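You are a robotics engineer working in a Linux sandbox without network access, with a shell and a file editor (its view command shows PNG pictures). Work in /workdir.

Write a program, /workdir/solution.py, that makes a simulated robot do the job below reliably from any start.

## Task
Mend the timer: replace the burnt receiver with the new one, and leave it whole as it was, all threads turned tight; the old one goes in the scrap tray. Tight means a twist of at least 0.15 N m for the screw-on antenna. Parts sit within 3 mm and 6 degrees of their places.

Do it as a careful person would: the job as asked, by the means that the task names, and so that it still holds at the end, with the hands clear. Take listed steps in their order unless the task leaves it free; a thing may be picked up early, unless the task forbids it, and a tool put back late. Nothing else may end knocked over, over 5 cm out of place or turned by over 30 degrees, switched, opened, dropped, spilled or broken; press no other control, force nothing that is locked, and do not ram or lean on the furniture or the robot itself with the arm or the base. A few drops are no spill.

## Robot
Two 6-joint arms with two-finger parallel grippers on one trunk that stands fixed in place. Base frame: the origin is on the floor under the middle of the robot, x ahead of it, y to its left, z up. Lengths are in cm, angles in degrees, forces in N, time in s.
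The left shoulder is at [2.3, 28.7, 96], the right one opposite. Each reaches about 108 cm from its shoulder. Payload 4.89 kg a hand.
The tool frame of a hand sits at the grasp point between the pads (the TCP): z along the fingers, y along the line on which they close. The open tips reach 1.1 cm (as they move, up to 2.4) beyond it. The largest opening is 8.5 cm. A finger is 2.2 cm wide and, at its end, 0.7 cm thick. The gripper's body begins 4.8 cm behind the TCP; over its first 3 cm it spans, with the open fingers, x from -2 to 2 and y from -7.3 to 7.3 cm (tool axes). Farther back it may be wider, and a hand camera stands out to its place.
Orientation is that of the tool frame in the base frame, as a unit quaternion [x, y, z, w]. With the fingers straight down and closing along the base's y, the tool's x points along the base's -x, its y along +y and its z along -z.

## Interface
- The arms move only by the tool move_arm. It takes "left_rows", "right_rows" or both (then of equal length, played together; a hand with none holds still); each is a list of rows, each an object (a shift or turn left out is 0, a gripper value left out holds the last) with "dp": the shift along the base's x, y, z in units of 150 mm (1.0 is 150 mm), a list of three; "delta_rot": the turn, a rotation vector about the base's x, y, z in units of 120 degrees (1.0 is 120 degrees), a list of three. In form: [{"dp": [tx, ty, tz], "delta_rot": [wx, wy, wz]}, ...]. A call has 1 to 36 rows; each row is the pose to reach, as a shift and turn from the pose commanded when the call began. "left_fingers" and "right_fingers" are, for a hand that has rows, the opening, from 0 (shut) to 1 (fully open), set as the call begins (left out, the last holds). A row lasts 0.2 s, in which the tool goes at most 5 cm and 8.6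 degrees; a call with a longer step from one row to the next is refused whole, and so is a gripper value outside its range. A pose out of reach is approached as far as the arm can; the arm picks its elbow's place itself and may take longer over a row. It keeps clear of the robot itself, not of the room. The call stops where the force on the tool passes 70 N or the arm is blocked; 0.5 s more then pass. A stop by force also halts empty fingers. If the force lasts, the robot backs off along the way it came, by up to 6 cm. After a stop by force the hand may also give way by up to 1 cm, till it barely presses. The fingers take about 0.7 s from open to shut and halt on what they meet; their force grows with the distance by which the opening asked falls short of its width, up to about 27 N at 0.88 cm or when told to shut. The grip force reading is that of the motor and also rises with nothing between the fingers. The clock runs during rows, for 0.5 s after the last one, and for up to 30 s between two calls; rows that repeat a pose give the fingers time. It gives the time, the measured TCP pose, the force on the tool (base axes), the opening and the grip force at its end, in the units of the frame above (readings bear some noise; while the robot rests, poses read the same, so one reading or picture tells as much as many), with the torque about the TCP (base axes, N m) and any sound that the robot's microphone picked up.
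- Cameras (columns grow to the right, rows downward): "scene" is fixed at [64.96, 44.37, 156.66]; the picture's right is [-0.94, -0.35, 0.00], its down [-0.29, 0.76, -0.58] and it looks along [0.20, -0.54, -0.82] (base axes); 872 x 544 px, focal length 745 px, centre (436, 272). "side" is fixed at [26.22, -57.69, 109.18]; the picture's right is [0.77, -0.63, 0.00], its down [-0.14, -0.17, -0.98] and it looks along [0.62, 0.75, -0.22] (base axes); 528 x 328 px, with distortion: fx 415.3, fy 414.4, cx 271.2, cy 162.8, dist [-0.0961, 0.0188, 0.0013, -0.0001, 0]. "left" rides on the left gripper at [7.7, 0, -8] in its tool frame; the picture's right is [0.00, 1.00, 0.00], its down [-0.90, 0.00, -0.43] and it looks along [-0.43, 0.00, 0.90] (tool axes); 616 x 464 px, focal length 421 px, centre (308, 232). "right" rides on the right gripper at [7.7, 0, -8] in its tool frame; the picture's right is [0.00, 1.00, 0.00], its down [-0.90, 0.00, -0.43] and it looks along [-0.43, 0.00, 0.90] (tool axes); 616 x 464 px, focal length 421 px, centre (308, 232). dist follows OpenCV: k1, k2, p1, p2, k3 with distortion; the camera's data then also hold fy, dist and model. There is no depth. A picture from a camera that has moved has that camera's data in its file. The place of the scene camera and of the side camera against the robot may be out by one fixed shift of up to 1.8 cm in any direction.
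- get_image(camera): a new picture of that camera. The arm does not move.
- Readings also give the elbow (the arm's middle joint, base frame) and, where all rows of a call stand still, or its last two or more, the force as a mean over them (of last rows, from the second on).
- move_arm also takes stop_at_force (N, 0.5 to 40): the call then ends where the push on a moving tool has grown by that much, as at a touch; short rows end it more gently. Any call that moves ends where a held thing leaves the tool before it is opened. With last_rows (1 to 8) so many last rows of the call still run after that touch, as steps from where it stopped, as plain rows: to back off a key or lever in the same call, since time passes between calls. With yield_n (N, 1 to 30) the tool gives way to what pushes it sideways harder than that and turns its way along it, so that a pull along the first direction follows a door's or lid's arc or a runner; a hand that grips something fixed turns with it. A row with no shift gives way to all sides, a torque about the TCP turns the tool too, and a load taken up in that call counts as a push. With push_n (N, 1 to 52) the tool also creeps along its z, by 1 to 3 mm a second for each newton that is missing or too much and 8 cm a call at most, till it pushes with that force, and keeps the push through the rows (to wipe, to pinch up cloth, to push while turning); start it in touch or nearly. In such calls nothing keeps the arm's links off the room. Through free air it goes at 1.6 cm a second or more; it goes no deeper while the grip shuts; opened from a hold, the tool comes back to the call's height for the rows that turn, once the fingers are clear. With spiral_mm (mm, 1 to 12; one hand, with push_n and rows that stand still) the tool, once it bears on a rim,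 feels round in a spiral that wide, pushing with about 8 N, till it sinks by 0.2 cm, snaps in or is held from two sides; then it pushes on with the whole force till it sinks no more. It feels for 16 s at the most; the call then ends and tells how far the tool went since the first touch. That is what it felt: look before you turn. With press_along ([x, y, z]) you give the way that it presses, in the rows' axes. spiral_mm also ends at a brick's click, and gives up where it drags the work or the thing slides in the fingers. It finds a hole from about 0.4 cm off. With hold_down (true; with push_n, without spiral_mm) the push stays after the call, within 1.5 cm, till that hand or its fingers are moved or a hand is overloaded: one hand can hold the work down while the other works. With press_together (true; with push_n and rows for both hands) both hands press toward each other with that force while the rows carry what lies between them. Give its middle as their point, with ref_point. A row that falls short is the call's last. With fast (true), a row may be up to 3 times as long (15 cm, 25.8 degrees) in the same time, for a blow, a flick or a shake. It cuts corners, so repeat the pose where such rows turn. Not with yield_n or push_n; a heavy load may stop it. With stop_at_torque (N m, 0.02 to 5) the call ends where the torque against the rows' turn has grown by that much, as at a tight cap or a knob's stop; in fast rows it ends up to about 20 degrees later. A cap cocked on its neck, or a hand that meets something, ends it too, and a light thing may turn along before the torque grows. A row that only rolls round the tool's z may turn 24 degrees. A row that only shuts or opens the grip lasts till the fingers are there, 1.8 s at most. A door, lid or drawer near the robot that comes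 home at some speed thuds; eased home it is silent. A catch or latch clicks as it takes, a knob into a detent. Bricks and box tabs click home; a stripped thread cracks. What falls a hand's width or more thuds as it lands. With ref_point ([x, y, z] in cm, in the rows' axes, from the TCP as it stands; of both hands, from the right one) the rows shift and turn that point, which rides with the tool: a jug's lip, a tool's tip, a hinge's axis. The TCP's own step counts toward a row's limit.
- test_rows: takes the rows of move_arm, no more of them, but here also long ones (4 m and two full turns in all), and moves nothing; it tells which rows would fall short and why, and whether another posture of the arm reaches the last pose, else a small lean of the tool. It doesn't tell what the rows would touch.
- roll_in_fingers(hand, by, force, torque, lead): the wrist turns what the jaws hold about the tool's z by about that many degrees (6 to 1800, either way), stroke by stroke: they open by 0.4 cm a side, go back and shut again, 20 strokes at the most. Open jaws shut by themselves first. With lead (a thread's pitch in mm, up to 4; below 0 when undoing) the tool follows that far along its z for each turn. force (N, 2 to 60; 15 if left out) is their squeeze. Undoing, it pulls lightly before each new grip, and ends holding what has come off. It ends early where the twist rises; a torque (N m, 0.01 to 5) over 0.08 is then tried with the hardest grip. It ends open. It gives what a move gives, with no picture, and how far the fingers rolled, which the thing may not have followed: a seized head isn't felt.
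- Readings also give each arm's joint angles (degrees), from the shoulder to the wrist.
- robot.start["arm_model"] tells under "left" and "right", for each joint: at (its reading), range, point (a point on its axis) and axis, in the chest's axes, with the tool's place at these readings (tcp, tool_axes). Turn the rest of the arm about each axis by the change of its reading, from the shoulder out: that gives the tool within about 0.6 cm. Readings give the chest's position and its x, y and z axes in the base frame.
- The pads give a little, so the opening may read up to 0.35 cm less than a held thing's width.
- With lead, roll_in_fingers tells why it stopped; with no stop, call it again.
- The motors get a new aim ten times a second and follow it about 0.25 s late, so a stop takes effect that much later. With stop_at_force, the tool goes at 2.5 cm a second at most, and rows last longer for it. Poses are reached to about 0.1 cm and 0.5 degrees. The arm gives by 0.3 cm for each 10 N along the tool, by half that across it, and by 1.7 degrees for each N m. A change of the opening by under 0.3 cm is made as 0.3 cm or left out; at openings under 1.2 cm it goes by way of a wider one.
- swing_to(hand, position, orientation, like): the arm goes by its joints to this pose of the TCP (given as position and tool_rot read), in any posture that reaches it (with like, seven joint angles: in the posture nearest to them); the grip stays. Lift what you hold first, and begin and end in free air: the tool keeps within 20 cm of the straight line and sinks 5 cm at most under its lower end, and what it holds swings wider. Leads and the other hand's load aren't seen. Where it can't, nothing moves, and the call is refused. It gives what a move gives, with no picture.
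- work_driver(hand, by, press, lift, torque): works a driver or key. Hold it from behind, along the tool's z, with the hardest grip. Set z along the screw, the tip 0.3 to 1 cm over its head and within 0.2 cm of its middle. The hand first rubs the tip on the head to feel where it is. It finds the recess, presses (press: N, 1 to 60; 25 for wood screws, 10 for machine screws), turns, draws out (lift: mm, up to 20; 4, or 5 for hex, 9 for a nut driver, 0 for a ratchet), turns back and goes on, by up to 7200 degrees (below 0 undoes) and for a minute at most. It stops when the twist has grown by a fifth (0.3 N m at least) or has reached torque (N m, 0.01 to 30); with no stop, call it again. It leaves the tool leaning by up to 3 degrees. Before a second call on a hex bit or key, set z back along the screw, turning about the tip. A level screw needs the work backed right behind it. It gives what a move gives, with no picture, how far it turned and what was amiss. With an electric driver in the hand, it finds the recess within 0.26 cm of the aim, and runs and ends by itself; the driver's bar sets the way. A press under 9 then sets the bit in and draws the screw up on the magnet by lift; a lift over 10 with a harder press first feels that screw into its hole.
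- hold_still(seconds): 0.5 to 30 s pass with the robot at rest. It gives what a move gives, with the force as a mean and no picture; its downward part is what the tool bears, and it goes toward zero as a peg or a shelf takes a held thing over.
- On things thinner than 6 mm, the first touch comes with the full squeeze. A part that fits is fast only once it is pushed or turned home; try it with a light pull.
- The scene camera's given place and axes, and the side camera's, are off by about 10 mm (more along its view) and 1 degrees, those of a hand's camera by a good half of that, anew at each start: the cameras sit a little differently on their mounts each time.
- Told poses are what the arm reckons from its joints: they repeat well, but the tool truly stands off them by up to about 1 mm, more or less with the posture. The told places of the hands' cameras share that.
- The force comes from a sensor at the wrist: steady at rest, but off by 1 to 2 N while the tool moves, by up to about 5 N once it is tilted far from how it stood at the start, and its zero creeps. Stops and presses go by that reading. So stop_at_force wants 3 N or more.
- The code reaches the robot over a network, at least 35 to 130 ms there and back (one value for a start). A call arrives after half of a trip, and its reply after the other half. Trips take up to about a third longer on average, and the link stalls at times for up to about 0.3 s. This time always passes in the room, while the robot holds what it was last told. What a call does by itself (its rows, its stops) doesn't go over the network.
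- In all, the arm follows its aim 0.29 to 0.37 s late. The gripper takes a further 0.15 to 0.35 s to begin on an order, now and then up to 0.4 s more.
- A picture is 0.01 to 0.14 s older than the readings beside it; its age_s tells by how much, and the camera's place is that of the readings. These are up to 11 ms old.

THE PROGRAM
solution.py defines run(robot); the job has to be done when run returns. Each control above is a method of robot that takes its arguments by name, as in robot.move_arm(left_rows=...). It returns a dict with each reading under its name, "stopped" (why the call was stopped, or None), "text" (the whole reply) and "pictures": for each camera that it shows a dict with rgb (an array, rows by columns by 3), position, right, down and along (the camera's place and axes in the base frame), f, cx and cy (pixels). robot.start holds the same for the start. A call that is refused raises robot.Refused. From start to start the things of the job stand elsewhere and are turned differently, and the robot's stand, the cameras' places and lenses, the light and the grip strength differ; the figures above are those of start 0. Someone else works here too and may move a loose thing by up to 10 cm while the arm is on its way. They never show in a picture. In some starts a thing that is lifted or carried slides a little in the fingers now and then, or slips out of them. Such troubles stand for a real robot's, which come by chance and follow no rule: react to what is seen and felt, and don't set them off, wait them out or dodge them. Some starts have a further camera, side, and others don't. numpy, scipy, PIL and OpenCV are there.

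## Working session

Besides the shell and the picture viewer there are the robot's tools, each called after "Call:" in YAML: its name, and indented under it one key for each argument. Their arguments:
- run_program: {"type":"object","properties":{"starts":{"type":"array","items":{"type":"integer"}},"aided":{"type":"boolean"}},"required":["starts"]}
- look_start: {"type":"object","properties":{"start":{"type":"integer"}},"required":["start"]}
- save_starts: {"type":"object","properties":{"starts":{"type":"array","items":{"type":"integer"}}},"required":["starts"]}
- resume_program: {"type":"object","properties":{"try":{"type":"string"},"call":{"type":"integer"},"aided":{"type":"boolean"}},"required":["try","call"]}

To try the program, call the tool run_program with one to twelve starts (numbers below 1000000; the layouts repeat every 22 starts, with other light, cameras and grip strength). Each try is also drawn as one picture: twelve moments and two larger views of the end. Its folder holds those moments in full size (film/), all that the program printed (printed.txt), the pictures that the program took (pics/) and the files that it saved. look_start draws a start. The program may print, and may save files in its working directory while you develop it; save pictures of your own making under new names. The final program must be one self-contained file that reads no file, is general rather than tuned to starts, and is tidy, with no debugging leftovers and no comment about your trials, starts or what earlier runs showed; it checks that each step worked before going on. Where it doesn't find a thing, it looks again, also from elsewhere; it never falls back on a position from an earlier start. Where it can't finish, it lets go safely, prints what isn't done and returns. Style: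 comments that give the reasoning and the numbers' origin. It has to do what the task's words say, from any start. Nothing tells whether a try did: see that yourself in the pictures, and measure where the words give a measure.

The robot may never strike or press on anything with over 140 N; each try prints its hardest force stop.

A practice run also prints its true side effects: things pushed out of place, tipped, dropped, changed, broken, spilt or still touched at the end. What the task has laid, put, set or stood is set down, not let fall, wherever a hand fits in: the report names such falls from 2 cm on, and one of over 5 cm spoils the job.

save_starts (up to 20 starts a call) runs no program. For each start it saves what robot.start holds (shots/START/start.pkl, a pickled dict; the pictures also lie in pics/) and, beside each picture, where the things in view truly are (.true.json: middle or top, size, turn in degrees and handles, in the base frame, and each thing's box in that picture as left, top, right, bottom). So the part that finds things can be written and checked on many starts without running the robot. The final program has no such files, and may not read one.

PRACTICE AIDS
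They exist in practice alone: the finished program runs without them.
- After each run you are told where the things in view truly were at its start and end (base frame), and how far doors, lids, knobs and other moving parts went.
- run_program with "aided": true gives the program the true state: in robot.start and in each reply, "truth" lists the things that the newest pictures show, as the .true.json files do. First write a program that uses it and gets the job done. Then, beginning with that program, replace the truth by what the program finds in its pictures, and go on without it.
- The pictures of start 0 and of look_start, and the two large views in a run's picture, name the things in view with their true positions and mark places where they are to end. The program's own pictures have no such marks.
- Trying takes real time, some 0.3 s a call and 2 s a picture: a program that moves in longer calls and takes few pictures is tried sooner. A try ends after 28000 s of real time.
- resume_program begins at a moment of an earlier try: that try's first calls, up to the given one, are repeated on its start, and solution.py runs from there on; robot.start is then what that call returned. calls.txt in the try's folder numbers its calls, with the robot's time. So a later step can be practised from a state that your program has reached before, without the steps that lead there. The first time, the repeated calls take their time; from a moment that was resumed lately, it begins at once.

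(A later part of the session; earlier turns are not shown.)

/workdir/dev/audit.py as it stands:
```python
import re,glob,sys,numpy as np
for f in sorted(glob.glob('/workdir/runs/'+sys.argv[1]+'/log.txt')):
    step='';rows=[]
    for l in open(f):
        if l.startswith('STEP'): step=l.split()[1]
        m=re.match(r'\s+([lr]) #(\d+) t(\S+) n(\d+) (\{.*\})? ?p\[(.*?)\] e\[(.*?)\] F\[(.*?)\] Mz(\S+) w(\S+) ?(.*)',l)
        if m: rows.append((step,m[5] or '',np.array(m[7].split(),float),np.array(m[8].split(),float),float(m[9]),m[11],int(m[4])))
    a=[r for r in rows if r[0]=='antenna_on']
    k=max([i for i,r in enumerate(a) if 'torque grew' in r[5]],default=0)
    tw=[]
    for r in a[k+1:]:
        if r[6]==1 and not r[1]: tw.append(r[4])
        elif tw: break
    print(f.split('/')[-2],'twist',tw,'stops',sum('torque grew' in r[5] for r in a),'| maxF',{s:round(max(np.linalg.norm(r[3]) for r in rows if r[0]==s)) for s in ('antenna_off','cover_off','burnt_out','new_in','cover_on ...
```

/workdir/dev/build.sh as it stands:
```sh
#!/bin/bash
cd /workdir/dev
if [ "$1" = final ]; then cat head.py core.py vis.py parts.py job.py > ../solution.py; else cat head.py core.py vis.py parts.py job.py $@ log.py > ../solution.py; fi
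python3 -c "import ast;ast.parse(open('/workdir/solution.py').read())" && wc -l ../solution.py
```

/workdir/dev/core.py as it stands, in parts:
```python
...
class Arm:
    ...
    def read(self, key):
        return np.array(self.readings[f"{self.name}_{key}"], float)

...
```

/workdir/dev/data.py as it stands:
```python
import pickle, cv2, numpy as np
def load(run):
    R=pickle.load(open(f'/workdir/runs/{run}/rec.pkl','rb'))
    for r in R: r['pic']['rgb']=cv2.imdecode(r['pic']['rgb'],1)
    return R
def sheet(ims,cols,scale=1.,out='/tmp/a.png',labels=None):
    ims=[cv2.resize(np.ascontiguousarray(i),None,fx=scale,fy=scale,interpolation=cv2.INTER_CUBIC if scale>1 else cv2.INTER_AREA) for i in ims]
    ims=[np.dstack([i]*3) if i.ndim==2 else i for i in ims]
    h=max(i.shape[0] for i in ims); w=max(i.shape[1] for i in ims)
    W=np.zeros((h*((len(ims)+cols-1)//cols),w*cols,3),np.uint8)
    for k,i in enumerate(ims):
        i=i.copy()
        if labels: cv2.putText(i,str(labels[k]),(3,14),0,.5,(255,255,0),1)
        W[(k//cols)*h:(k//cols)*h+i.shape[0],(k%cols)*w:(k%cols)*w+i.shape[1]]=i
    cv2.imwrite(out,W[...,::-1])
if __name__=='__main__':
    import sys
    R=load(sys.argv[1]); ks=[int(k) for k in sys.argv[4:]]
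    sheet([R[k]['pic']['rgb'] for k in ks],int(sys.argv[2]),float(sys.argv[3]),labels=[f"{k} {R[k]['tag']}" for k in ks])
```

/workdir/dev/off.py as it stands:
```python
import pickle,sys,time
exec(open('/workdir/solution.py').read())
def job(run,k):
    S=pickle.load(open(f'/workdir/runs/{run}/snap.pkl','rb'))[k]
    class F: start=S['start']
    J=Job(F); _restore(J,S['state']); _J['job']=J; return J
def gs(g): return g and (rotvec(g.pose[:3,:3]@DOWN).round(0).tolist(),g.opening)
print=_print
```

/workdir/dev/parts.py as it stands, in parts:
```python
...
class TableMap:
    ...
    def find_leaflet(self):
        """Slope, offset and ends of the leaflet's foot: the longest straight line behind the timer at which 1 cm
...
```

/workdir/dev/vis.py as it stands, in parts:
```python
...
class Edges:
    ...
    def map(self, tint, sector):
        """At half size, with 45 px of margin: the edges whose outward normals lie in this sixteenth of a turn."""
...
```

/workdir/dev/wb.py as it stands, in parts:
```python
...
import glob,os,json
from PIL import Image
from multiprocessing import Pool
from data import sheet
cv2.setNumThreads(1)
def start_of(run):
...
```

```bash
cd /workdir/dev; python3 audit.py '041_*'; echo; sed -n 1,22p ../runs/041_start117/log.txt | cut -c1-170; echo; grep -n -B8 -A3 '!!' ../runs/041_start124/log.txt | cut -c1-210
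```

```text
041_start10142 twist [0.16, 0.24, 0.29, 0.3, 0.36] stops 1 | maxF dict_values([8, 2, 10, 1, 6]) press ['new_i']
041_start113 twist [0.16, 0.17, 0.22, 0.2, 0.28, 0.3, 0.39] stops 1 | maxF dict_values([9, 1, 8, 2, 8]) press ['new_i']
041_start117 twist [0.18, 0.14, 0.24, 0.22, 0.38] stops 1 | maxF dict_values([8, 1, 10, 1, 6]) press ['new_i']
041_start124 twist [0.07, 0.17, 0.21, 0.2, 0.27, 0.39] stops 1 | maxF dict_values([8, 1, 10, 2, 8]) press ['new_i']
041_start268890 twist [0.14, 0.08, 0.18, 0.17, 0.34, 0.36] stops 1 | maxF dict_values([8, 1, 9, 1, 8]) press ['new_i']
041_start28813 twist [0.13, 0.21, 0.21, 0.22, 0.28, 0.36] stops 1 | maxF dict_values([8, 1, 8, 2, 8]) press ['new_i']
041_start304012 twist [0.08, 0.19, 0.19, 0.21, 0.31, 0.36] stops 1 | maxF dict_values([8, 1, 9, 1, 6]) press ['new_i']
041_start361204 twist [0.15, 0.16, 0.16, 0.25, 0.08, 0.34, 0.4] stops 1 | maxF dict_values([8, 2, 8, 2, 7]) press ['new_i']
041_start402993 twist [0.1, 0.15, 0.24, 0.27, 0.34] stops 1 | maxF dict_values([8, 1, 10, 2, 7]) press ['new_i']
041_start544103 twist [0.18, 0.2, 0.24, 0.25, 0.22, 0.37, 0.35] stops 1 | maxF dict_values([8, 2, 9, 2, 7]) press ['new_i']
041_start821904 twist [0.05, 0.2, 0.24, 0.24, 0.3, 0.37] stops 1 | maxF dict_values([8, 2, 9, 1, 7]) press ['new_i']
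041_start889015 twist [0.2, 0.23, 0.23, 0.23, 0.36, 0.43] stops 1 | maxF dict_values([8, 1, 8, 1, 7]) press ['new_i']

STEP find_timer [] snap 0 call 0
    r #1 t3.5 n7  p[ 35.98 -41.92 104.46] e[-0.    0.09 -0.03] F[-0.1  0.3 -0.3] Mz-0.01 w8.52  
    l #2 t6.4 n11 {'left_fingers': 1.0} p[ 82.15  11.98 106.84] e[-0.01  0.01  0.01] F[0.2 0.1 0.1] Mz0.03 w8.52  
   pic 0
   survey left 0 timer None mount [ 0. -0.  0.] share 0.56 0.1s
    l #4 t10.3 n14  p[ 35.99  42.01 106.82] e[-0.01  0.02 -0.01] F[ 0.5 -0.2 -0.2] Mz0.01 w8.52  
    r #5 t14.0 n15 {'ight_fingers': 1.0} p[ 82.57 -13.85 104.47] e[-0.04  0.07 -0.02] F[-0.4 -0.1 -0.5] Mz-0.02 w8.52  
   pic 1
   survey right 0 timer None mount [0. 0. 0.] share 0.22 0.1s
    r #7 t17.8 n14  p[ 35.92 -41.91 104.45] e[-0.06  0.1  -0.04] F[ 0.3 -0.2  0. ] Mz0.0 w8.52  
    l #8 t22.3 n13 {'left_fingers': 1.0} p[ 72.74  17.74 106.82] e[-0.    0.03 -0.01] F[-0.3 -0.3 -0.2] Mz0.02 w8.52  
   pic 2
    l #10 t25.5 n11 {'left_fingers': 1.0} p[82.28  7.56 91.35] e[0.01 0.04 0.02] F[0.1 0.1 0.9] Mz-0.01 w8.52  
   pic 3
    l #12 t29.5 n15 {'left_fingers': 1.0} p[77.3   4.79 89.85] e[-0.01  0.05  0.  ] F[0. 0. 1.] Mz0.02 w8.52  
   pic 4
    l #14 t32.2 n8 {'left_fingers': 1.0} p[81.98  4.35 93.78] e[ 0.01  0.1  -0.01] F[ 0.3 -0.2 -0.2] Mz0.02 w8.52  
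   pic 5
    l #16 t35.0 n8 {'left_fingers': 1.0} p[82.23  4.96 92.94] e[ 0.02 -0.01  0.03] F[ 0.2 -0.4  0.1] Mz0.03 w8.52  
   pic 6
   survey left 5 timer [82.5   4.99 74.06] -0.18 mount [ 0.03 -0.22 -1.57] share 0.99 1.6s
    l #18 t39.7 n16  p[ 35.94  41.95 106.83] e[-0.06 -0.04  0.  ] F[ 0.3 -0.4  0.1] Mz0.01 w8.52  

84-   track cover at [ 68.99 -47.7   78.05] yaw -44.9 tilt 0.0 ERR [-0.01  0.    0.05] dyaw 0.1 truetilt 0 share 1.00 0.0s
85-    r #75 t154.5 n10 {'top_at_force': 5} p[ 68.97 -47.72  79.54] e[-0.08  0.02  0.02] F[ 0.  -0.2 -0.1] Mz0.0 w8.07  
86-   pic 10
87-   track cover at [ 68.97 -47.71  78.1 ] yaw -45.0 tilt 0.0 ERR [-0.03 -0.01  0.1 ] dyaw 0.0 truetilt 0 share 1.00 0.0s
88-    r #77 t157.0 n1 {'ight_fingers': 0.0} p[ 68.98 -47.71  79.55] e[-0.07  0.03  0.03] F[0.1 0.  0.3] Mz0.01 w5.62  
89-   take right hold [-0.    0.    1.45] grip [ 0.  0. 90.] 8.0 share 0.00 0.0s
90-    r #78 t160.6 n14 {'top_at_force': 15} p[ 68.99 -47.73  86.32] e[-0.06  0.01 -0.  ] F[-0.5 -0.2 -0.8] Mz0.0 w5.62  
91-    r #79 t164.5 n15  p[ 50.62 -57.65  83.59] e[-0.01  0.01  0.01] F[-0.7 -0.7 -0.4] Mz0.02 w4.52 stopped in row 15 (right hand): the held thing left the tool; the commanded pose is now the measured one 
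92:  !! put Astray the cover slipped out share 0.00
93-PRINT Again, since the cover slipped out.
94-STEP cover_off [] snap 3 call 79
95-STEP find ['cover'] snap 3 call 79
```

```bash
cd /workdir/dev; ./build.sh >/dev/null; python3 - <<'E'
s=open('off.py').read()
if 'Image' not in s:
    s=s.replace("    class F: start=S['start']\n","    from PIL import Image\n    for n,p in S['start']['pictures'].items(): p['rgb']=np.array(Image.open(f'/workdir/runs/{run}/pics/000_{n}.png').convert('RGB'))\n    class F: start=S['start']\n")
    open('off.py','w').write(s)
E
grep -l "^DROP" ../runs/*/log.txt | sed 's|.*runs/||; s|/log.txt||' | tr '\n' ' '; echo; grep -c "^DROP" ../runs/*/log.txt | grep -v ":0" | awk -F: '{s+=$2} END{print s}'; nproc; cat h_drop.py | head -40; cat /tmp/drops.py
```

```text
017_start13 017_start15 017_start16 017_start17 017_start18 017_start19 017_start20 017_start21 017_start22 017_start25 017_start29 017_start36 
17
2

def _HOOK():
    rng=np.random.default_rng(int(abs(_tm.time()*1000))%100000)
    left=dict(_DROPS); S=dict(n=None)
    ROWS={'antenna_off':(5,12),'cover_off':(13,22),'burnt_out':(5,11),'new_in':(6,19),'cover_on':(12,22),'antenna_on':(6,18)}
    op=Arm.play
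    def play(A,poses,opening=None,**o):
        t=A.held; step=_SNAP[-1]['step'] if _SNAP else ''
        if not t: S['n']=None
        if t and left.get(step,0)>0 and 'push_n' not in o:
            if S['n'] is None: S['n']=int(rng.integers(*ROWS[step])) if rng.random()<left[step] else 10**6
            if S['n']>10**5: left[step]=0
            if S['n']<len(poses):
                k=S['n']; S['n']=None; left[step]-=1
                if k: op(A,poses[:k],**o)
                A.held=None; t.pose=A.pose@A.hold; t.known=False
                op(A,(poses[k:k+4]+poses[-1:]*2)[:4],opening=A.width+.7)
                _log('INJECT',t.name,'from',apply(np.linalg.inv(_J['job'].timer),t.middle).round(1))
                raise Astray(f'INJ {t.name}')
            S['n']-=len(poses)
        return op(A,poses,opening,**o)
    Arm.play=play
    if globals().get('_END'):
        def end(J): raise SystemExit
        setattr(Job,_END,end)
_DROPS=dict(burnt_out=1,new_in=1); _END='cover_on'
```

```bash
cd /workdir/dev; (timeout 560 python3 tl.py '017_start1*' > /tmp/t1.txt 2>&1 &) ; timeout 560 python3 tl.py '017_start[23]*' > /tmp/t2.txt 2>&1; sleep 45; cat /tmp/t1.txt /tmp/t2.txt | cut -c1-200
```

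```text
Traceback (most recent call last):
  File "/workdir/dev/tl.py", line 45, in <module>
    print(run,k,name,'err',apply(P,UP*_HALF[_NAME[name]])-tr['centre'],'tilt %.0f/%d'%(np.degrees(np.arccos(P[2,2])),tr['tilt']),[l for l in _L if 'inspect' in l][-1].split('->')[1][:11],'%.0fs'%(time
                                                                                                                                                                                                        
  File "/workdir/dev/tl.py", line 28, in chain
    arm,grip,place=J.plan(t,usable,places)
                   ~~~~~~^^^^^^^^^^^^^^^^^
  File "<string>", line 1140, in plan
  File "<string>", line 1114, in hardship
  File "<string>", line 1090, in overlap
  File "<string>", line 863, in into_leaflet
ValueError: not enough values to unpack (expected 4, got 2)
Traceback (most recent call last):
  File "/workdir/dev/tl.py", line 45, in <module>
    print(run,k,name,'err',apply(P,UP*_HALF[_NAME[name]])-tr['centre'],'tilt %.0f/%d'%(np.degrees(np.arccos(P[2,2])),tr['tilt']),[l for l in _L if 'inspect' in l][-1].split('->')[1][:11],'%.0fs'%(time
                                                                                                                                                                                                        
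  File "/workdir/dev/tl.py", line 28, in chain
    arm,grip,place=J.plan(t,usable,places)
                   ~~~~~~^^^^^^^^^^^^^^^^^
  File "<string>", line 1140, in plan
  File "<string>", line 1114, in hardship
  File "<string>", line 1090, in overlap
  File "<string>", line 863, in into_leaflet
ValueError: not enough values to unpack (expected 4, got 2)
```

```bash
cd /workdir/dev; python3 - <<'E'
s=open('off.py').read()
s=s.replace("_J['job']=J; return J","_J['job']=J\n    if J.map and len(J.map.leaflet)<4: J.map.leaflet=J.map.find_leaflet()\n    return J")
open('off.py','w').write(s)
E
(timeout 560 python3 tl.py '017_start1*' > /tmp/t1.txt 2>&1 &) ; timeout 560 python3 tl.py '017_start[23]*' > /tmp/t2.txt 2>&1; sleep 30; cat /tmp/t1.txt /tmp/t2.txt | cut -c1-170
```

```text
017_start13 12 antenna err [ 0.03 -0.03  0.2 ] tilt 0/0  share 0.79 11s r w2.75 c0 ->z[0. 0. 1.] 0s
017_start15 12 antenna err [0.02 0.05 0.01] tilt 92/90  share 0.76 11s l w4.1 c35 ->z[-1.  1.  0.] | r w2.75 c22 ->z[0. 0. 1.] | l w2.75 c0 ->z[0. 0. 1.] 3s
017_start15 25 burnt receiver err [ 0.04 -0.03  0.04] tilt 90/90  share 0.72 23s NONE 25s
017_start15 33 new receiver err [0.02 0.07 0.  ] tilt 90/90  share 0.77 20s NONE 10s
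017_start15 39 cover err [ 0.01 -0.07 -0.12] tilt 0/0  share 0.96 10s l w5.6 c0.0 ->z[0. 0. 1.] 0s
017_start16 12 antenna err [-0.02 -0.01  0.18] tilt 0/0  share 0.83 11s l w2.75 c0 ->z[0. 0. 1.] 0s
017_start20 12 antenna err [ 0.01  0.03 -0.13] tilt 1/0  share 0.89 13s l w2.75 c0 ->z[0. 0. 1.] 0s
017_start21 12 antenna err [ 0.05 -0.01  0.06] tilt 90/90  share 0.83 11s l w4.1 c35 ->z[-0. -1.  0.] | l w2.75 c22 ->z[0. 0. 1.] | l w2.75 c0 ->z[0. 0. 1.] 3s
017_start21 18 cover err [-0.04  0.01  0.13] tilt 10/10  share 0.96 13s r w5.6 c25 ->z[0. 0. 1.] | l w5.6 c5.0 ->z[0. 0. 1.] 1s
017_start22 12 antenna err [-0.04 -0.02 -0.16] tilt 115/115  share 0.87 11s l w2.75 c22 ->z[-1. -0.  0.] | l w2.75 c22 ->z[0. 0. 1.] | l w2.75 c0 ->z[0. 0. 1.] 8s
017_start22 18 cover err [ 0.   -0.05 -0.06] tilt 180/180  share 1.00 12s l w5.6 c25 ->z[-1. -1.  0.] | r w5.6 c25 ->z[0. 0. 1.] | l w5.6 c0.0 ->z[0. 0. 1.] 1s
017_start25 12 antenna err [0.01 0.03 0.22] tilt 1/0  share 0.71 9s l w2.75 c0 ->z[0. 0. 1.] 0s
017_start29 12 antenna err [0.08 0.09 0.18] tilt 0/0  share 0.79 10s l w2.75 c0 ->z[0. 0. 1.] 0s
017_start36 8 antenna err [0.07 0.03 0.16] tilt 1/0  share 0.85 8s r w2.75 c0 ->z[0. 0. 1.] 0s
```

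```bash
cd /workdir/dev; echo "
_DROPS=dict(antenna_off=.35,cover_off=.35,burnt_out=.4,new_in=.5,cover_on=.35,antenna_on=.4)" > /tmp/drops.py; ./build.sh /tmp/drops.py h_drop.py
```

```text
1968 ../solution.py
```

Call:
run_program:
  starts: [110,111,112,114,115,116,118,119,120,121]
  aided: true

```text
start 110: the program ran to its end; ended at 665 s after 327 calls; force stops 0; side effects: none; picture: runs/042_start110/film.png
truly, at the start (base frame, cm): timer cover middle [82.5, 0.0, 78.0], turned -90.0 degrees; receiver middle [74.1, 18.4, 76.7], turned -75.0 degrees; screw-on antenna middle [82.5, 0.0, 82.6], turned -90.0 degrees; scrap tray top [82.0, -19.0, 74.4], turned -90.0 degrees; card holder middle [74.1, 18.4, 74.7], turned -75.0 degrees; scrap tray middle [82.0, -19.0, 75.2], turned -90.0 degrees; knurled nut middle [72.0, 42.7, 74.6], turned -90.0 degrees; knurled nut middle [72.0, 48.3, 74.6], turned -90.0 degrees; contact board middle [80.5, 45.5, 74.8], turned -96.0 degrees
truly, at the end (base frame, cm): timer cover middle [82.4, 0.0, 78.0], turned -90.0 degrees; receiver middle [82.5, -2.6, 78.1], turned -90.0 degrees; screw-on antenna middle [82.5, 0.0, 82.6], turned -8.0 degrees; burnt receiver middle [82.2, -18.8, 74.8], turned -117.0 degrees; scrap tray top [82.0, -19.0, 74.4], turned -90.0 degrees; knurled nut middle [72.0, 42.7, 74.6], turned -90.0 degrees
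['new_in Astray INJ new receiver share 0.96', 'new_in Astray the fingers did not shut on the new receiver share 1.00', 'new_in Astray the fingers did not shut on the new receiver share 0.81'] ['The timer is mended.']

start 111: the program ran to its end; ended at 724 s after 342 calls; force stops 0; side effects: none; picture: runs/042_start111/film.png
truly, at the start (base frame, cm): timer cover middle [77.5, 0.0, 78.0], turned -90.0 degrees; receiver middle [74.6, 16.3, 76.7], turned -80.0 degrees; screw-on antenna middle [77.5, 0.0, 82.6], turned -90.0 degrees; scrap tray top [83.1, -14.0, 74.4], turned 170.0 degrees; card holder middle [74.6, 16.3, 74.7], turned -80.0 degrees
truly, at the end (base frame, cm): timer cover middle [77.5, -0.1, 78.0], turned -90.0 degrees; receiver middle [77.5, 5.8, 78.1], turned -90.0 degrees; receiver middle [77.5, 2.6, 78.1], turned -90.0 degrees; receiver middle [77.5, -2.6, 78.1], turned 90.0 degrees; receiver middle [77.5, -5.8, 78.1], turned -90.0 degrees; screw-on antenna middle [77.5, 0.0, 82.6], turned -5.0 degrees; burnt receiver middle [84.0, -14.3, 74.8], turned -84.0 degrees; scrap tray top [83.1, -14.0, 74.4], turned 170.0 degrees; knurled nut middle [67.0, 42.7, 74.6], turned -90.0 degrees; knurled nut middle [67.0, 48.3, 74.6], turned -90.0 degrees
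['new_in Astray INJ new receiver share 0.96', 'new_in Astray the new receiver did not find its socket share 1.00', 'track Astray the cover is not where it was share 0.32'] ['The timer is mended.']

start 112: the program ran to its end; ended at 742 s after 359 calls; force stops 0; side effects: none; picture: runs/042_start112/film.png
truly, at the start (base frame, cm): timer cover middle [87.5, -5.0, 78.0], turned -90.0 degrees; receiver middle [79.9, 8.9, 76.7], turned -95.0 degrees; screw-on antenna middle [87.5, -5.0, 82.6], turned -90.0 degrees; scrap tray top [87.0, -24.0, 74.4], turned -90.0 degrees; card holder middle [79.9, 8.9, 74.7], turned -95.0 degrees; scrap tray middle [87.0, -24.0, 75.2], turned -90.0 degrees; knurled nut middle [77.0, 37.7, 74.6], turned -90.0 degrees
truly, at the end (base frame, cm): timer cover middle [87.5, -5.0, 78.0], turned 90.0 degrees; receiver middle [87.5, -7.6, 78.1], turned -89.0 degrees; screw-on antenna middle [87.5, -5.0, 82.6], turned 21.0 degrees; burnt receiver middle [87.0, -24.2, 74.8], turned -92.0 degrees; scrap tray top [87.0, -24.0, 74.4], turned -90.0 degrees
['put Astray INJ antenna share 0.00', 'new_in Astray INJ new receiver share 0.96', 'cover_on Astray INJ cover share 1.00'] ['The timer is mended.']

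start 114: the program ran to its end; ended at 694 s after 338 calls; force stops 0; side effects: none; picture: runs/042_start114/film.png
truly, at the start (base frame, cm): timer cover middle [87.5, 5.0, 78.0], turned -90.0 degrees; receiver middle [76.0, 24.9, 76.7], turned -78.0 degrees; screw-on antenna middle [87.5, 5.0, 82.6], turned -90.0 degrees; scrap tray top [87.0, -14.0, 74.4], turned -90.0 degrees; card holder middle [76.0, 24.9, 74.7], turned -78.0 degrees; knurled nut middle [77.0, 47.7, 74.6], turned -90.0 degrees
truly, at the end (base frame, cm): timer cover middle [87.5, 5.0, 78.0], turned -90.0 degrees; receiver middle [87.5, 2.4, 78.1], turned -90.0 degrees; screw-on antenna middle [87.5, 5.0, 82.6], turned 163.0 degrees; burnt receiver middle [87.6, -13.0, 74.8], turned -130.0 degrees; scrap tray top [87.0, -14.0, 74.4], turned -90.0 degrees
['put Astray INJ antenna share 0.00', 'put Astray INJ cover share 0.00', 'new_in Astray INJ new receiver share 0.96', 'track Astray the cover is not where it was share 0.02', 'cover_on Astray INJ cover share 1.00', 'antenna_on Astray INJ antenna share 0.89'] ['The timer is mended.']

start 115: the program ran to its end; ended at 493 s after 261 calls; force stops 0; side effects: none; picture: runs/042_start115/film.png
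truly, at the start (base frame, cm): timer cover middle [77.5, 0.0, 78.0], turned -90.0 degrees; receiver middle [64.7, 12.8, 76.7], turned -60.0 degrees; screw-on antenna middle [77.5, 0.0, 82.6], turned -90.0 degrees; scrap tray top [77.0, -19.0, 74.4], turned -90.0 degrees; card holder middle [64.7, 12.8, 74.7], turned -60.0 degrees; scrap tray middle [77.0, -19.0, 75.2], turned -90.0 degrees; knurled nut middle [67.0, 42.7, 74.6], turned -90.0 degrees
truly, at the end (base frame, cm): timer cover middle [77.5, 0.0, 78.0], turned -90.0 degrees; receiver middle [77.5, -2.6, 78.1], turned 90.0 degrees; screw-on antenna middle [77.5, 0.0, 82.6], turned -10.0 degrees; burnt receiver middle [76.0, -20.7, 74.8], turned -108.0 degrees; scrap tray top [77.0, -19.0, 74.4], turned -90.0 degrees; knurled nut middle [67.0, 42.7, 74.6], turned -90.0 degrees; knurled nut middle [67.0, 48.3, 74.6], turned -90.0 degrees
['new_in Astray INJ new receiver share 0.96'] ['The timer is mended.']

start 116: the program ran to its end; ended at 627 s after 319 calls; force stops 1, the hardest at 70 N; side effects: none; picture: runs/042_start116/film.png
truly, at the start (base frame, cm): timer cover middle [82.5, 5.0, 78.0], turned -90.0 degrees; receiver middle [69.9, 23.9, 76.7], turned -111.0 degrees; screw-on antenna middle [82.5, 5.0, 82.6], turned -90.0 degrees; scrap tray top [82.0, -14.0, 74.4], turned -90.0 degrees; card holder middle [69.9, 23.9, 74.7], turned -111.0 degrees; knurled nut middle [72.0, 47.7, 74.6], turned -90.0 degrees; knurled nut middle [72.0, 53.3, 74.6], turned -90.0 degrees; contact board middle [80.5, 50.5, 74.8], turned -96.0 degrees; scrap tray middle [82.0, -14.0, 75.2], turned -90.0 degrees
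truly, at the end (base frame, cm): timer cover middle [82.5, 5.0, 78.0], turned -90.0 degrees; receiver middle [82.5, 2.4, 78.1], turned -90.0 degrees; screw-on antenna middle [82.5, 5.0, 82.6], turned 8.0 degrees; burnt receiver middle [82.0, -13.9, 74.8], turned -90.0 degrees; scrap tray top [82.0, -14.0, 74.4], turned -90.0 degrees; knurled nut middle [72.0, 47.7, 74.6], turned -90.0 degrees
['cover_off Astray INJ cover share 1.00', 'burnt_out Astray INJ burnt receiver share 0.93', 'cover_on Astray the cover slipped out share 1.00', 'track Astray the antenna is not where it was share 0.02', 'antenna_on Astray INJ antenna share 0.92'] ['The timer is mended.']

start 118: the program ran to its end; ended at 338 s after 161 calls; force stops 0; side effects: none; picture: runs/042_start118/film.png
truly, at the start (base frame, cm): timer cover middle [87.5, 0.0, 78.0], turned -90.0 degrees; receiver middle [93.3, 15.3, 76.7], turned -115.0 degrees; screw-on antenna middle [87.5, 0.0, 82.6], turned -90.0 degrees; scrap tray top [87.0, -19.0, 74.4], turned -90.0 degrees
truly, at the end (base frame, cm): timer cover middle [76.6, 0.0, 76.6], turned -90.0 degrees; receiver middle [87.5, 5.8, 78.1], turned -90.0 degrees; receiver middle [87.5, 2.6, 78.1], turned -90.0 degrees; receiver middle [95.9, 4.6, 75.9], turned -111.0 degrees; receiver middle [87.5, -5.8, 78.1], turned -90.0 degrees; screw-on antenna middle [81.6, 15.0, 76.0], turned 19.0 degrees; burnt receiver middle [87.0, -16.9, 74.8], turned -88.0 degrees; scrap tray top [87.0, -19.0, 74.4], turned -90.0 degrees
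['burnt_out Astray INJ burnt receiver share 0.89', 'new_in Astray INJ new receiver share 0.96', 'new_in Failed no hand can bring the new receiver to its place share 0.67'] ['Stopped, since no hand can bring the new receiver to i']

start 119: the program ran to its end; ended at 508 s after 260 calls; force stops 0; side effects: none; picture: runs/042_start119/film.png
truly, at the start (base frame, cm): timer cover middle [77.5, 5.0, 78.0], turned -90.0 degrees; receiver middle [66.1, 20.5, 76.7], turned -106.0 degrees; screw-on antenna middle [77.5, 5.0, 82.6], turned -90.0 degrees; scrap tray top [77.0, -14.0, 74.4], turned -90.0 degrees; card holder middle [66.1, 20.5, 74.7], turned -106.0 degrees; scrap tray middle [77.0, -14.0, 75.2], turned -90.0 degrees; knurled nut middle [67.0, 47.7, 74.6], turned -90.0 degrees
truly, at the end (base frame, cm): timer cover middle [77.5, 5.0, 78.0], turned -90.0 degrees; receiver middle [77.5, 2.4, 78.1], turned -90.0 degrees; screw-on antenna middle [77.5, 5.0, 82.6], turned -20.0 degrees; burnt receiver middle [76.8, -14.5, 74.8], turned -122.0 degrees; scrap tray top [77.0, -14.0, 74.4], turned -90.0 degrees; knurled nut middle [67.0, 47.7, 74.6], turned -90.0 degrees; knurled nut middle [67.0, 53.3, 74.6], turned -90.0 degrees
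['put Astray INJ cover share 0.00', 'track Astray the antenna is not where it was share 0.53'] ['The timer is mended.']

start 120: the program ran to its end; ended at 643 s after 298 calls; force stops 0; side effects: none; picture: runs/042_start120/film.png
truly, at the start (base frame, cm): timer cover middle [82.5, 0.0, 78.0], turned -90.0 degrees; receiver middle [70.0, 20.0, 76.7], turned -110.0 degrees; screw-on antenna middle [82.5, 0.0, 82.6], turned -90.0 degrees; scrap tray top [82.2, -14.7, 74.4], turned 12.0 degrees; card holder middle [70.0, 20.0, 74.7], turned -110.0 degrees
truly, at the end (base frame, cm): timer cover middle [82.5, 0.0, 78.0], turned -90.0 degrees; receiver middle [82.5, -2.6, 78.1], turned -90.0 degrees; screw-on antenna middle [82.5, 0.0, 82.6], turned -44.0 degrees; burnt receiver middle [82.5, -13.5, 74.8], turned -77.0 degrees; scrap tray top [82.2, -14.7, 74.4], turned 12.0 degrees
['cover_off Astray the cover slipped out share 1.00', 'new_in Astray INJ new receiver share 1.00', 'cover_on Astray INJ cover share 1.00', 'track Astray the cover is not where it was share 0.07'] ['The timer is mended.']

start 121: the program ran to its end; ended at 597 s after 296 calls; force stops 0; side effects: none; picture: runs/042_start121/film.png
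truly, at the start (base frame, cm): timer cover middle [87.5, -5.0, 78.0], turned -90.0 degrees; receiver middle [78.0, 0.9, 76.7], turned -101.0 degrees; screw-on antenna middle [87.5, -5.0, 82.6], turned -90.0 degrees; scrap tray top [87.0, -24.0, 74.4], turned -90.0 degrees; scrap tray middle [87.0, -24.0, 75.2], turned -90.0 degrees; card holder middle [78.0, 0.9, 74.7], turned -101.0 degrees; knurled nut middle [77.0, 37.7, 74.6], turned -90.0 degrees; knurled nut middle [77.0, 43.3, 74.6], turned -90.0 degrees
truly, at the end (base frame, cm): timer cover middle [87.4, -5.0, 78.0], turned -90.0 degrees; receiver middle [87.5, 0.8, 78.1], turned -90.0 degrees; receiver middle [87.5, -2.4, 78.1], turned -90.0 degrees; receiver middle [87.5, -7.6, 78.1], turned -89.0 degrees; receiver middle [87.5, -10.8, 78.1], turned -90.0 degrees; screw-on antenna middle [87.5, -5.0, 82.6], turned 180.0 degrees; burnt receiver middle [87.0, -22.9, 74.8], turned -87.0 degrees; scrap tray top [87.0, -24.0, 74.4], turned -90.0 degrees
['put Astray INJ antenna share 0.00', 'put Astray INJ cover share 0.00', 'new_in Astray INJ new receiver share 1.00'] ['The timer is mended.']
```

```bash
cd /workdir/dev; grep -n -B7 -A4 'stopped.*force\|70 N' ../runs/042_start116/log.txt | grep -B7 -A4 "passed\|70" | cut -c1-230 | head -40; echo; grep -n "INJECT\|inspect\|rests\|sweep\|!!" ../runs/042_start118/log.txt | cut -c1-200; echo;  grep -n "INJECT\|inspect\|rests\|sweep\|!!\|take\|find cover" ../runs/042_start112/log.txt | tail -12| cut -c1-200
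python3 - <<'E'
from data import *
ims=[];lab=[]
R=load('042_start112'); k=[i for i,r in enumerate(R) if r['tag']=='find_timer']; ims+=[R[k[2]]['pic']['rgb'],R[-1]['pic']['rgb']]; lab+=['112 before','112 after']
R=load('042_start118'); ims+=[R[-2]['pic']['rgb']]; lab+=['118']
R=load('042_start115'); k=[i for i,r in enumerate(R) if r['tag']=='new_in']; ims+=[R[k[-2]]['pic']['rgb'],R[k[-1]]['pic']['rgb'],R[k[-7]]['pic']['rgb']]; lab+=['115']*3
sheet(ims,3,.8,labels=lab)
E
```

```text
209-    r #156 t322.2 n1 {'ight_fingers': 0.56} p[ 82.01 -13.93  76.97] e[0. 0. 0.] F[0.  0.3 0.6] Mz0.03 w4.79  
210-    r #157 t324.1 n6  p[ 82.03 -13.91  83.02] e[0.04 0.03 0.05] F[-0.2  0.  -0.6] Mz0.0 w4.79  
211-    r #158 t325.1 n1  p[ 82.02 -13.92  85.28] e[0.03 0.02 0.08] F[ 0.2 -0.1 -0.3] Mz0.01 w4.79  
212-    r #159 t326.4 n3 {'ight_fingers': 1.0} p[ 85.03 -13.91  88.35] e[ 0.04 -0.02  0.06] F[0.4 0.  0.6] Mz0.03 w8.47  
--
268-   pic 52
269-   measure_hold hold [ 0.02 -0.03  4.06] cover at [82.48  4.97 85.65] yaw -0.3 tilt 0.4 ERR [ 0.08 -0.03  0.05] dyaw -0.3 truetilt 3 share 0.80 0.2s
270-    l #194 t385.8 n3 {'top_at_force': 5} p[82.49  4.94 88.7 ] e[-0.02 -0.   -0.03] F[-0.6  0.3 -0.5] Mz0.02 w5.59  
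271-    l #195 t388.8 n10 {'top_at_force': 5} p[82.53  4.91 83.66] e[-0.01 -0.05  0.02] F[-0.5  0.1 -0.6] Mz0.01 w5.59  
272-   pic 53
273-   measure_hold hold [ 0.02 -0.04  4.06] cover at [82.51  4.93 79.6 ] yaw -0.4 tilt 0.4 ERR [ 0.11 -0.07  0.1 ] dyaw -0.4 truetilt 3 share 0.80 0.1s
274-    l #197 t390.2 n3 {'top_at_force': 5} p[82.56  5.   83.21] e[ 0.02 -0.   -0.09] F[-0.6  0.5 -0.2] Mz0.02 w5.59  
275:    l #198 t391.9 n7 {'top_at_force': 8} p[82.57  4.97 82.72] e[ 0.03 -0.03  1.12] F[-1.5  1.3  1. ] Mz0.13 w5.59 stopped in row 5 (left hand): the force on the tool changed by as much as was asked; the commanded pose now li 
276-   pic 54
277-   measure_hold hold [ 0.04 -0.04  4.07] cover at [82.55  5.04 78.65] yaw -0.1 tilt 0.5 ERR [ 0.15 -0.06  0.05] dyaw -0.1 truetilt 3 share 0.80 0.1s
278:    l #200 t393.1 n3 {'push_n': 10, 'spiral_mm': 3, 'press_along': ''} p[81.62  4.8  83.39] e[-0.95 -0.17  0.67] F[-15.7   2.6  13.6] Mz-0.02 w3.65 stopped in row 3 (left hand): the force on the tool passed its limit at 70 N (
279-   pic 55
280-   measure_hold hold [ 0.04 -0.04  4.07] cover at [81.58  4.88 79.33] yaw 0.5 tilt 0.6 ERR [-0.92 -0.02  1.33] dyaw 0.5 truetilt 0 share 0.23 0.1s
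281:    l #202 t395.2 n12 {'top_at_force': 15} p[82.45  4.94 83.22] e[ 0.83  0.14 -5.7 ] F[ 4.2 -0.7  0. ] Mz-0.02 w0.61 stopped in row 4 (left hand): the force on the tool changed by as much as was asked; the commanded pose now l
282-  !! cover_on Astray the cover slipped out share 1.00
--
378-    l #265 t507.4 n15  p[82.43  5.   88.44] e[-0.02 -0.   -0.04] F[-0.2  1.  -0.5] Mz0.01 w2.74  
379-   pic 80
380-   measure_hold hold [-0.05  0.    0.67] antenna at [82.48  5.   87.76] yaw -45.3 tilt 0.1 ERR [0.08 0.   0.06] dyaw 10.7 truetilt 0 share 0.54 0.2s
381-    l #267 t509.7 n7 {'top_at_force': 5} p[82.47  5.   85.6 ] e[ 0.01 -0.01 -0.02] F[-0.2  0.5 -0.1] Mz0.02 w2.74  
382-   pic 81
383-   measure_hold hold [-0.03 -0.    0.65] antenna at [82.51  5.   84.94] yaw -45.3 tilt 0.4 ERR [ 0.01 -0.    0.04] dyaw 10.7 truetilt 0 share 0.78 0.2s
384-    l #269 t511.3 n3 {'top_at_force': 5} p[82.47  4.99 84.68] e[ 0.03 -0.02 -0.  ] F[0.1 0.6 0. ] Mz0.01 w2.74  
385:    l #270 t514.5 n14 {'top_at_force': 8} p[82.51  4.98 83.81] e[ 0.08 -0.04  0.65] F[0.  0.6 0.9] Mz0.04 w2.74 stopped in row 13 (left hand): the force on the tool changed by as much as was asked; the commanded pose now l 
386-    l #271 t516.2 n4 {'op_at_torque': 0.12} p[82.49  4.96 83.79] e[-0.02 -0.02 -0.02] F[ 0.4 -0.1  0.5] Mz0.02 w2.74  
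387-    l #272 t517.3 n2  p[82.48  4.96 83.8 ] e[-0.03 -0.02 -0.31] F[ 4.4 -2.3 -5.3] Mz-0.01 w2.74  
388-    l #273 t518.2 n1  p[82.48  4.96 83.79] e[-0.03 -0.02 -0.02] F[ 3.1 -2.   0. ] Mz-0.01 w2.74  
389-    l #274 t519.5 n1 {'left_fingers': 0.49} p[82.46  4.98 83.78] e[-0.05  0.   -0.03] F[0.9 0.1 0.1] Mz0.02 w4.22  

124:   inspect scrap tray spot [ 86.95 -19.02  75.58] -> share 0.83 at [ 87.07 -19.04  75.41] z [0. 0. 1.] share 0.83 0.1s
139:INJECT burnt receiver from [-0.  -2.6  8. ]
140:  !! burnt_out Astray INJ burnt receiver share 0.89
148:   inspect scrap tray spot [ 86.97 -19.06  75.58] -> share 0.83 at [ 87.   -19.03  75.41] z [0. 0. 1.] share 0.83 0.2s
159:   inspect burnt receiver spot [89.7  -2.26 75.58] -> share 0.68 at [88.04 -2.64 78.75] z [0.28 0.01 0.96] share 0.68 17.0s
205:INJECT new receiver from [ 2.1  4.1 12.6]
206:  !! new_in Astray INJ new receiver share 0.96
218:   inspect new receiver spot [89.7   4.03 75.58] -> share 0.67 at [95.98  4.54 76.02] z [ 0.01  0.   -1.  ] share 0.67 17.6s
220:   rests 58 of 96 share 0.00 1.1s
221:   rests 96 of 96 share 0.00 2.0s
222:   rests 96 of 96 share 0.00 3.5s
223:   rests 96 of 96 share 0.00 2.0s
224:   sweep False to [95.98  4.54 76.02] share 0.00 0.0s
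225:  !! new_in Failed no hand can bring the new receiver to its place share 0.67

308:  !! cover_on Astray INJ cover share 1.00
320:   inspect cover spot [70.04 -8.38 75.57] -> share 0.97 at [69.2  -7.31 76.69] z [-0. -0. -1.] share 0.98 10.8s
321:   find cover at [69.2  -7.31 76.69] yaw 47.7 tilt 179.7 ERR [0.   0.09 0.09] dyaw -0.3 truetilt 180 share 0.98 10.9s
322:   rests 8 of 56 share 0.00 0.1s
323:   rests 48 of 56 share 0.00 0.5s
336:   take left hold [-3.78  0.    6.73] grip [101. 101. -42.] 7.199999999999999 share 0.00 0.0s
347:   rests 8 of 56 share 0.00 0.1s
359:   take right hold [ 4.76 -0.    5.86] grip [ 26.  26. -87.] 7.199999999999999 share 0.00 0.0s
379:   take right hold [-0.23 -0.    1.54] grip [  8.   8. -90.] 8.0 share 0.00 0.0s
397:   rests 24 of 48 share 0.00 0.6s
409:   take left hold [-0.03 -0.    0.64] grip [  0.   0. 180.] 4.6 share 0.00 0.0s
432:   take right hold [ 0.04 -0.    0.66] grip [  -0.   -0. -135.] 4.6 share 0.00 0.0sTraceback (most recent call last):
  File "<stdin>", line 5, in <module>
IndexError: list index out of range
```

```bash
cd /workdir/dev; python3 - <<'E'
from data import *
ims=[];lab=[]
R=load('042_start112'); k=[i for i,r in enumerate(R) if r['tag']=='find_timer']; ims+=[R[k[2]]['pic']['rgb'],R[-1]['pic']['rgb']]; lab+=['112 before','112 after']
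R=load('042_start118'); ims+=[R[-2]['pic']['rgb']]; lab+=['118']
R=load('042_start115'); k=[i for i,r in enumerate(R) if r['slot'] is not None and r['poses']['new receiver'][0] is not None and r['tag']!='cover_on' and r['tag']!='antenna_on']; ims+=[R[k[-2]]['pic']['rgb']]; lab+=['115']
R=load('042_start116'); ims+=[R[k]['pic']['rgb'] for k in (54,55)]; lab+=['116 54','116 55']
sheet(ims,3,.8,labels=lab)
E
sed -n '250,268p;278p' ../runs/042_start116/log.txt | cut -c1-330
```

```text
    l #181 t364.6 n5  p[79.34  2.31 85.42] e[ 0.02 -0.   -0.03] F[-0.7 -0.5 -0.7] Mz0.06 w1.48  
    l #182 t366.6 n6 {'left_fingers': 1.0} p[84.    5.38 87.32] e[ 0.05 -0.02 -0.02] F[-0.6  0.6 -0.2] Mz0.01 w8.51  
   pic 48
    l #184 t368.4 n5 {'left_fingers': 1.0} p[80.58  4.89 87.25] e[ 0.03  0.02 -0.04] F[-0.1 -0.1  0.1] Mz0.03 w8.51  
   pic 49
   measure_board [82.49  5.   74.05] -0.24 share 0.88 0.0s
   new_in RESULT new receiver at [82.43  2.37 78.13] yaw 179.6 tilt 0.6 ERR [-0.07 -0.03  0.03] dyaw -0.4 truetilt 1 share 0.96 0.7s
STEP cover_on [] snap 8 call 185
    l #186 t372.3 n15 {'left_fingers': 0.94} p[71.59  5.16 85.17] e[ 0.04  0.05 -0.02] F[0.  0.4 0.5] Mz0.0 w8.06  
   pic 50
   track cover at [71.46  5.1  76.67] yaw -0.9 tilt 0.0 ERR [-0.04 -0.    0.07] dyaw 0.1 truetilt 0 share 1.00 0.0s
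    l #188 t376.1 n10 {'top_at_force': 5} p[71.49  5.03 78.14] e[ 0.06 -0.01 -0.06] F[-0.3  0.7  0.7] Mz0.0 w8.06  
   pic 51
   track cover at [71.52  5.1  76.73] yaw -0.8 tilt 0.0 ERR [ 0.02 -0.    0.13] dyaw 0.2 truetilt 0 share 0.90 0.0s
    l #190 t378.4 n1 {'left_fingers': 0.0} p[71.49  5.03 78.17] e[ 0.06 -0.01 -0.03] F[-0.5  0.5  0.8] Mz0.0 w5.59  
   take left hold [ 0.07 -0.    1.44] grip [  0.   0. -90.] 8.0 share 0.00 0.0s
    l #191 t381.9 n14 {'top_at_force': 15} p[71.43  5.05 84.93] e[ 0.    0.01 -0.07] F[ 0.1  0.5 -1.1] Mz0.0 w5.59  
    l #192 t384.2 n8  p[82.5   4.95 89.71] e[ 0.01  0.02 -0.12] F[-0.6  0.3 -0.7] Mz0.0 w5.59  
   pic 52
    l #200 t393.1 n3 {'push_n': 10, 'spiral_mm': 3, 'press_along': ''} p[81.62  4.8  83.39] e[-0.95 -0.17  0.67] F[-15.7   2.6  13.6] Mz-0.02 w3.65 stopped in row 3 (left hand): the force on the tool passed its limit at 70 N (the readings are from after the  
```

View /tmp/a.png

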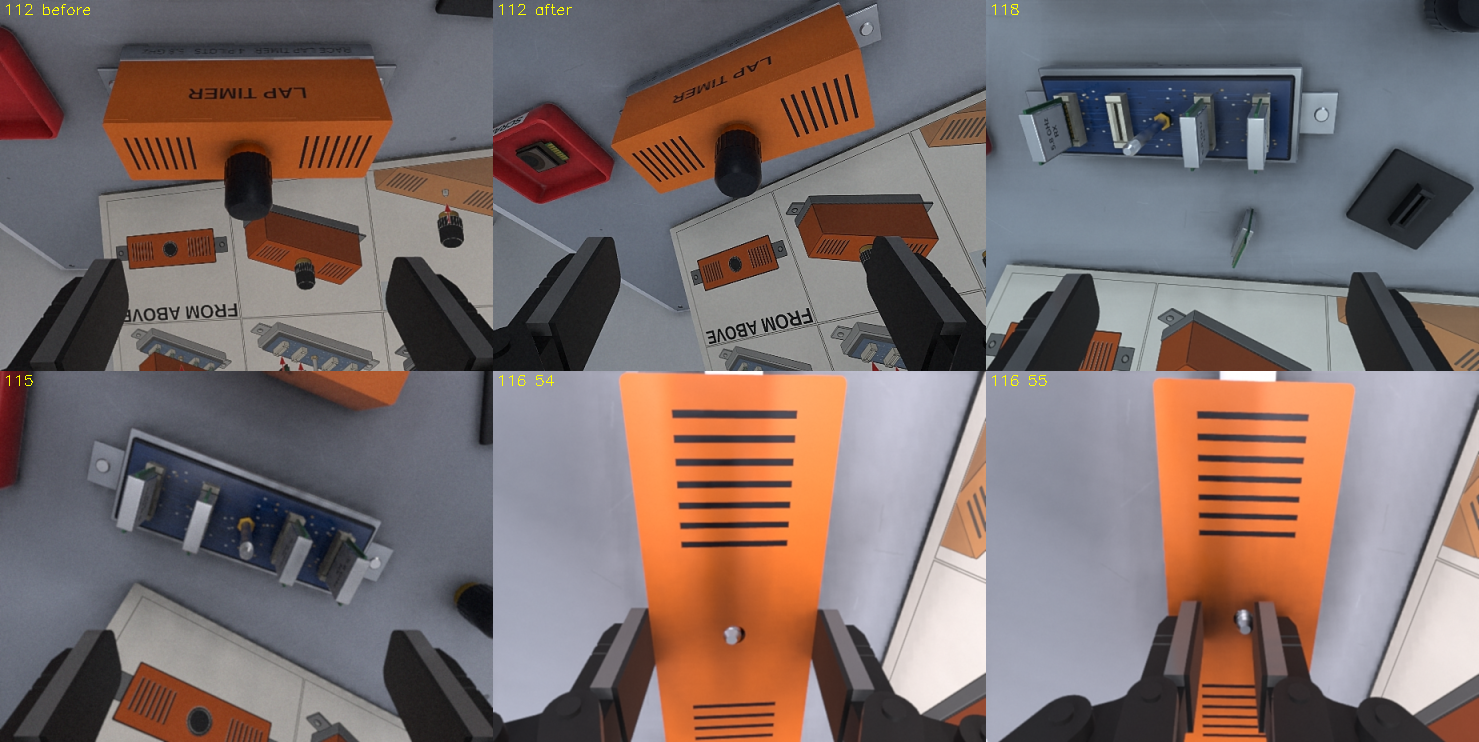

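```bash
cd /workdir/dev; sed -n '282,330p' ../runs/042_start116/log.txt | cut -c1-190 | grep -v "^    [lr] #.*F\[.\{0,16\}\] Mz[-0-9.]* w8.5" | head -30; grep -c "truetilt [2-9]" ../runs/0{29,30,31,41}_*/log.txt | grep -v ":0" | head -30; grep -h "measure_hold.*cover" ../runs/0{29,30,31,41,42}_*/log.txt | awk '{print int($6+0.5),$(NF-3)}' | tr -d ']' | sort | uniq -c
```

```text
  !! cover_on Astray the cover slipped out share 1.00
PRINT Again, since the cover slipped out.
STEP cover_on [] snap 9 call 202
STEP find ['cover'] snap 9 call 202
    l #203 t396.1 n1  p[82.46  4.94 83.23] e[ 0.01  0.   -1.98] F[ 13.8  -4.9 -36. ] Mz0.0 w0.61  
   pic 56
   pic 57
   pic 58
   pic 59
   inspect cover spot [83.26  4.75 75.59] -> share 0.98 at [82.44  4.91 78.08] z [0. 0. 1.] share 0.99 10.6s
   find cover at [82.44  4.91 78.08] yaw -0.3 tilt 0.2 ERR [-0.06  0.01  0.08] dyaw -0.3 truetilt 0 share 0.99 10.7s
    l #212 t420.3 n7 {'left_fingers': 0.94} p[82.38  4.96 86.26] e[-0.07  0.02 -0.02] F[-0.6  0.8  0.1] Mz0.0 w8.06  
   pic 60
   track cover at [82.4   4.91 78.09] yaw -0.3 tilt 0.2 ERR [-0.1   0.01  0.09] dyaw -0.3 truetilt 0 share 1.00 0.0s
    l #214 t424.0 n10 {'top_at_force': 5} p[82.43  4.92 79.64] e[-0.04  0.02  0.03] F[-0.1  0.3  0.6] Mz-0.01 w8.06  
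   pic 61
   track cover at [82.42  4.91 78.12] yaw -0.1 tilt 0.2 ERR [-0.08  0.01  0.12] dyaw -0.1 truetilt 0 share 0.78 0.0s
    l #216 t426.3 n1 {'left_fingers': 0.0} p[82.43  4.92 79.65] e[-0.04  0.02  0.04] F[-0.2  0.5  0.4] Mz-0.01 w5.59  
   take left hold [-0.01 -0.    1.53] grip [  0.   0. -90.] 8.0 share 0.00 0.0s
    l #217 t429.8 n14 {'top_at_force': 15} p[82.43  4.89 86.46] e[-0.04 -0.01  0.05] F[ 0.1  0.6 -0.9] Mz0.0 w5.59  
    l #218 t431.2 n3  p[82.44  5.04 89.92] e[-0.05  0.03 -0.  ] F[-0.1  0.5 -1. ] Mz0.0 w5.59  
   pic 62
   measure_hold hold [-0.   -0.    1.55] cover at [82.44  5.04 88.37] yaw 0.1 tilt 0.6 ERR [-0.06 -0.06  0.07] dyaw 0.1 truetilt 0 share 1.00 0.2s
    l #220 t433.8 n8 {'top_at_force': 5} p[82.53  4.99 86.14] e[-0.01  0.01  0.04] F[ 0.2  0.4 -0.4] Mz0.01 w5.59  
    l #221 t436.7 n10 {'top_at_force': 5} p[82.49  5.03 81.08] e[-0.01  0.02  0.03] F[-0.4  0.6 -0.1] Mz0.02 w5.59  
   pic 63
   measure_hold hold [ 0.   -0.    1.56] cover at [82.48  5.02 79.52] yaw -0.4 tilt 0.2 ERR [-0.02 -0.08  0.12] dyaw -0.4 truetilt 0 share 1.00 0.1s
    l #223 t438.0 n2 {'top_at_force': 5} p[82.48  5.04 80.82] e[-0.02  0.05  0.04] F[-0.2  1.  -0.2] Mz0.0 w5.59  
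    l #224 t440.1 n7 {'top_at_force': 8} p[82.52  5.01 79.65] e[0.02 0.02 0.57] F[0.1 1.2 0.6] Mz0.02 w5.59 stopped in row 7 (left hand): the force on the tool changed by as much as was aske
    l #225 t441.7 n1 {'left_fingers': 0.94} p[82.51  5.   79.65] e[-0.01 -0.01  0.  ] F[-0.1  0.9  0.2] Mz0.0 w8.06  
../runs/029_start83/log.txt:5
../runs/029_start84/log.txt:19
../runs/030_start84/log.txt:1
../runs/030_start91/log.txt:3
../runs/030_start96/log.txt:1
../runs/031_start106/log.txt:1
../runs/031_start98/log.txt:1
../runs/041_start361204/log.txt:1
    138 0 0
     24 0 1
      1 0 90
      3 1 0
      9 2 0
      5 2 1
      2 4 0
      1 4 1
      3 4 3
```

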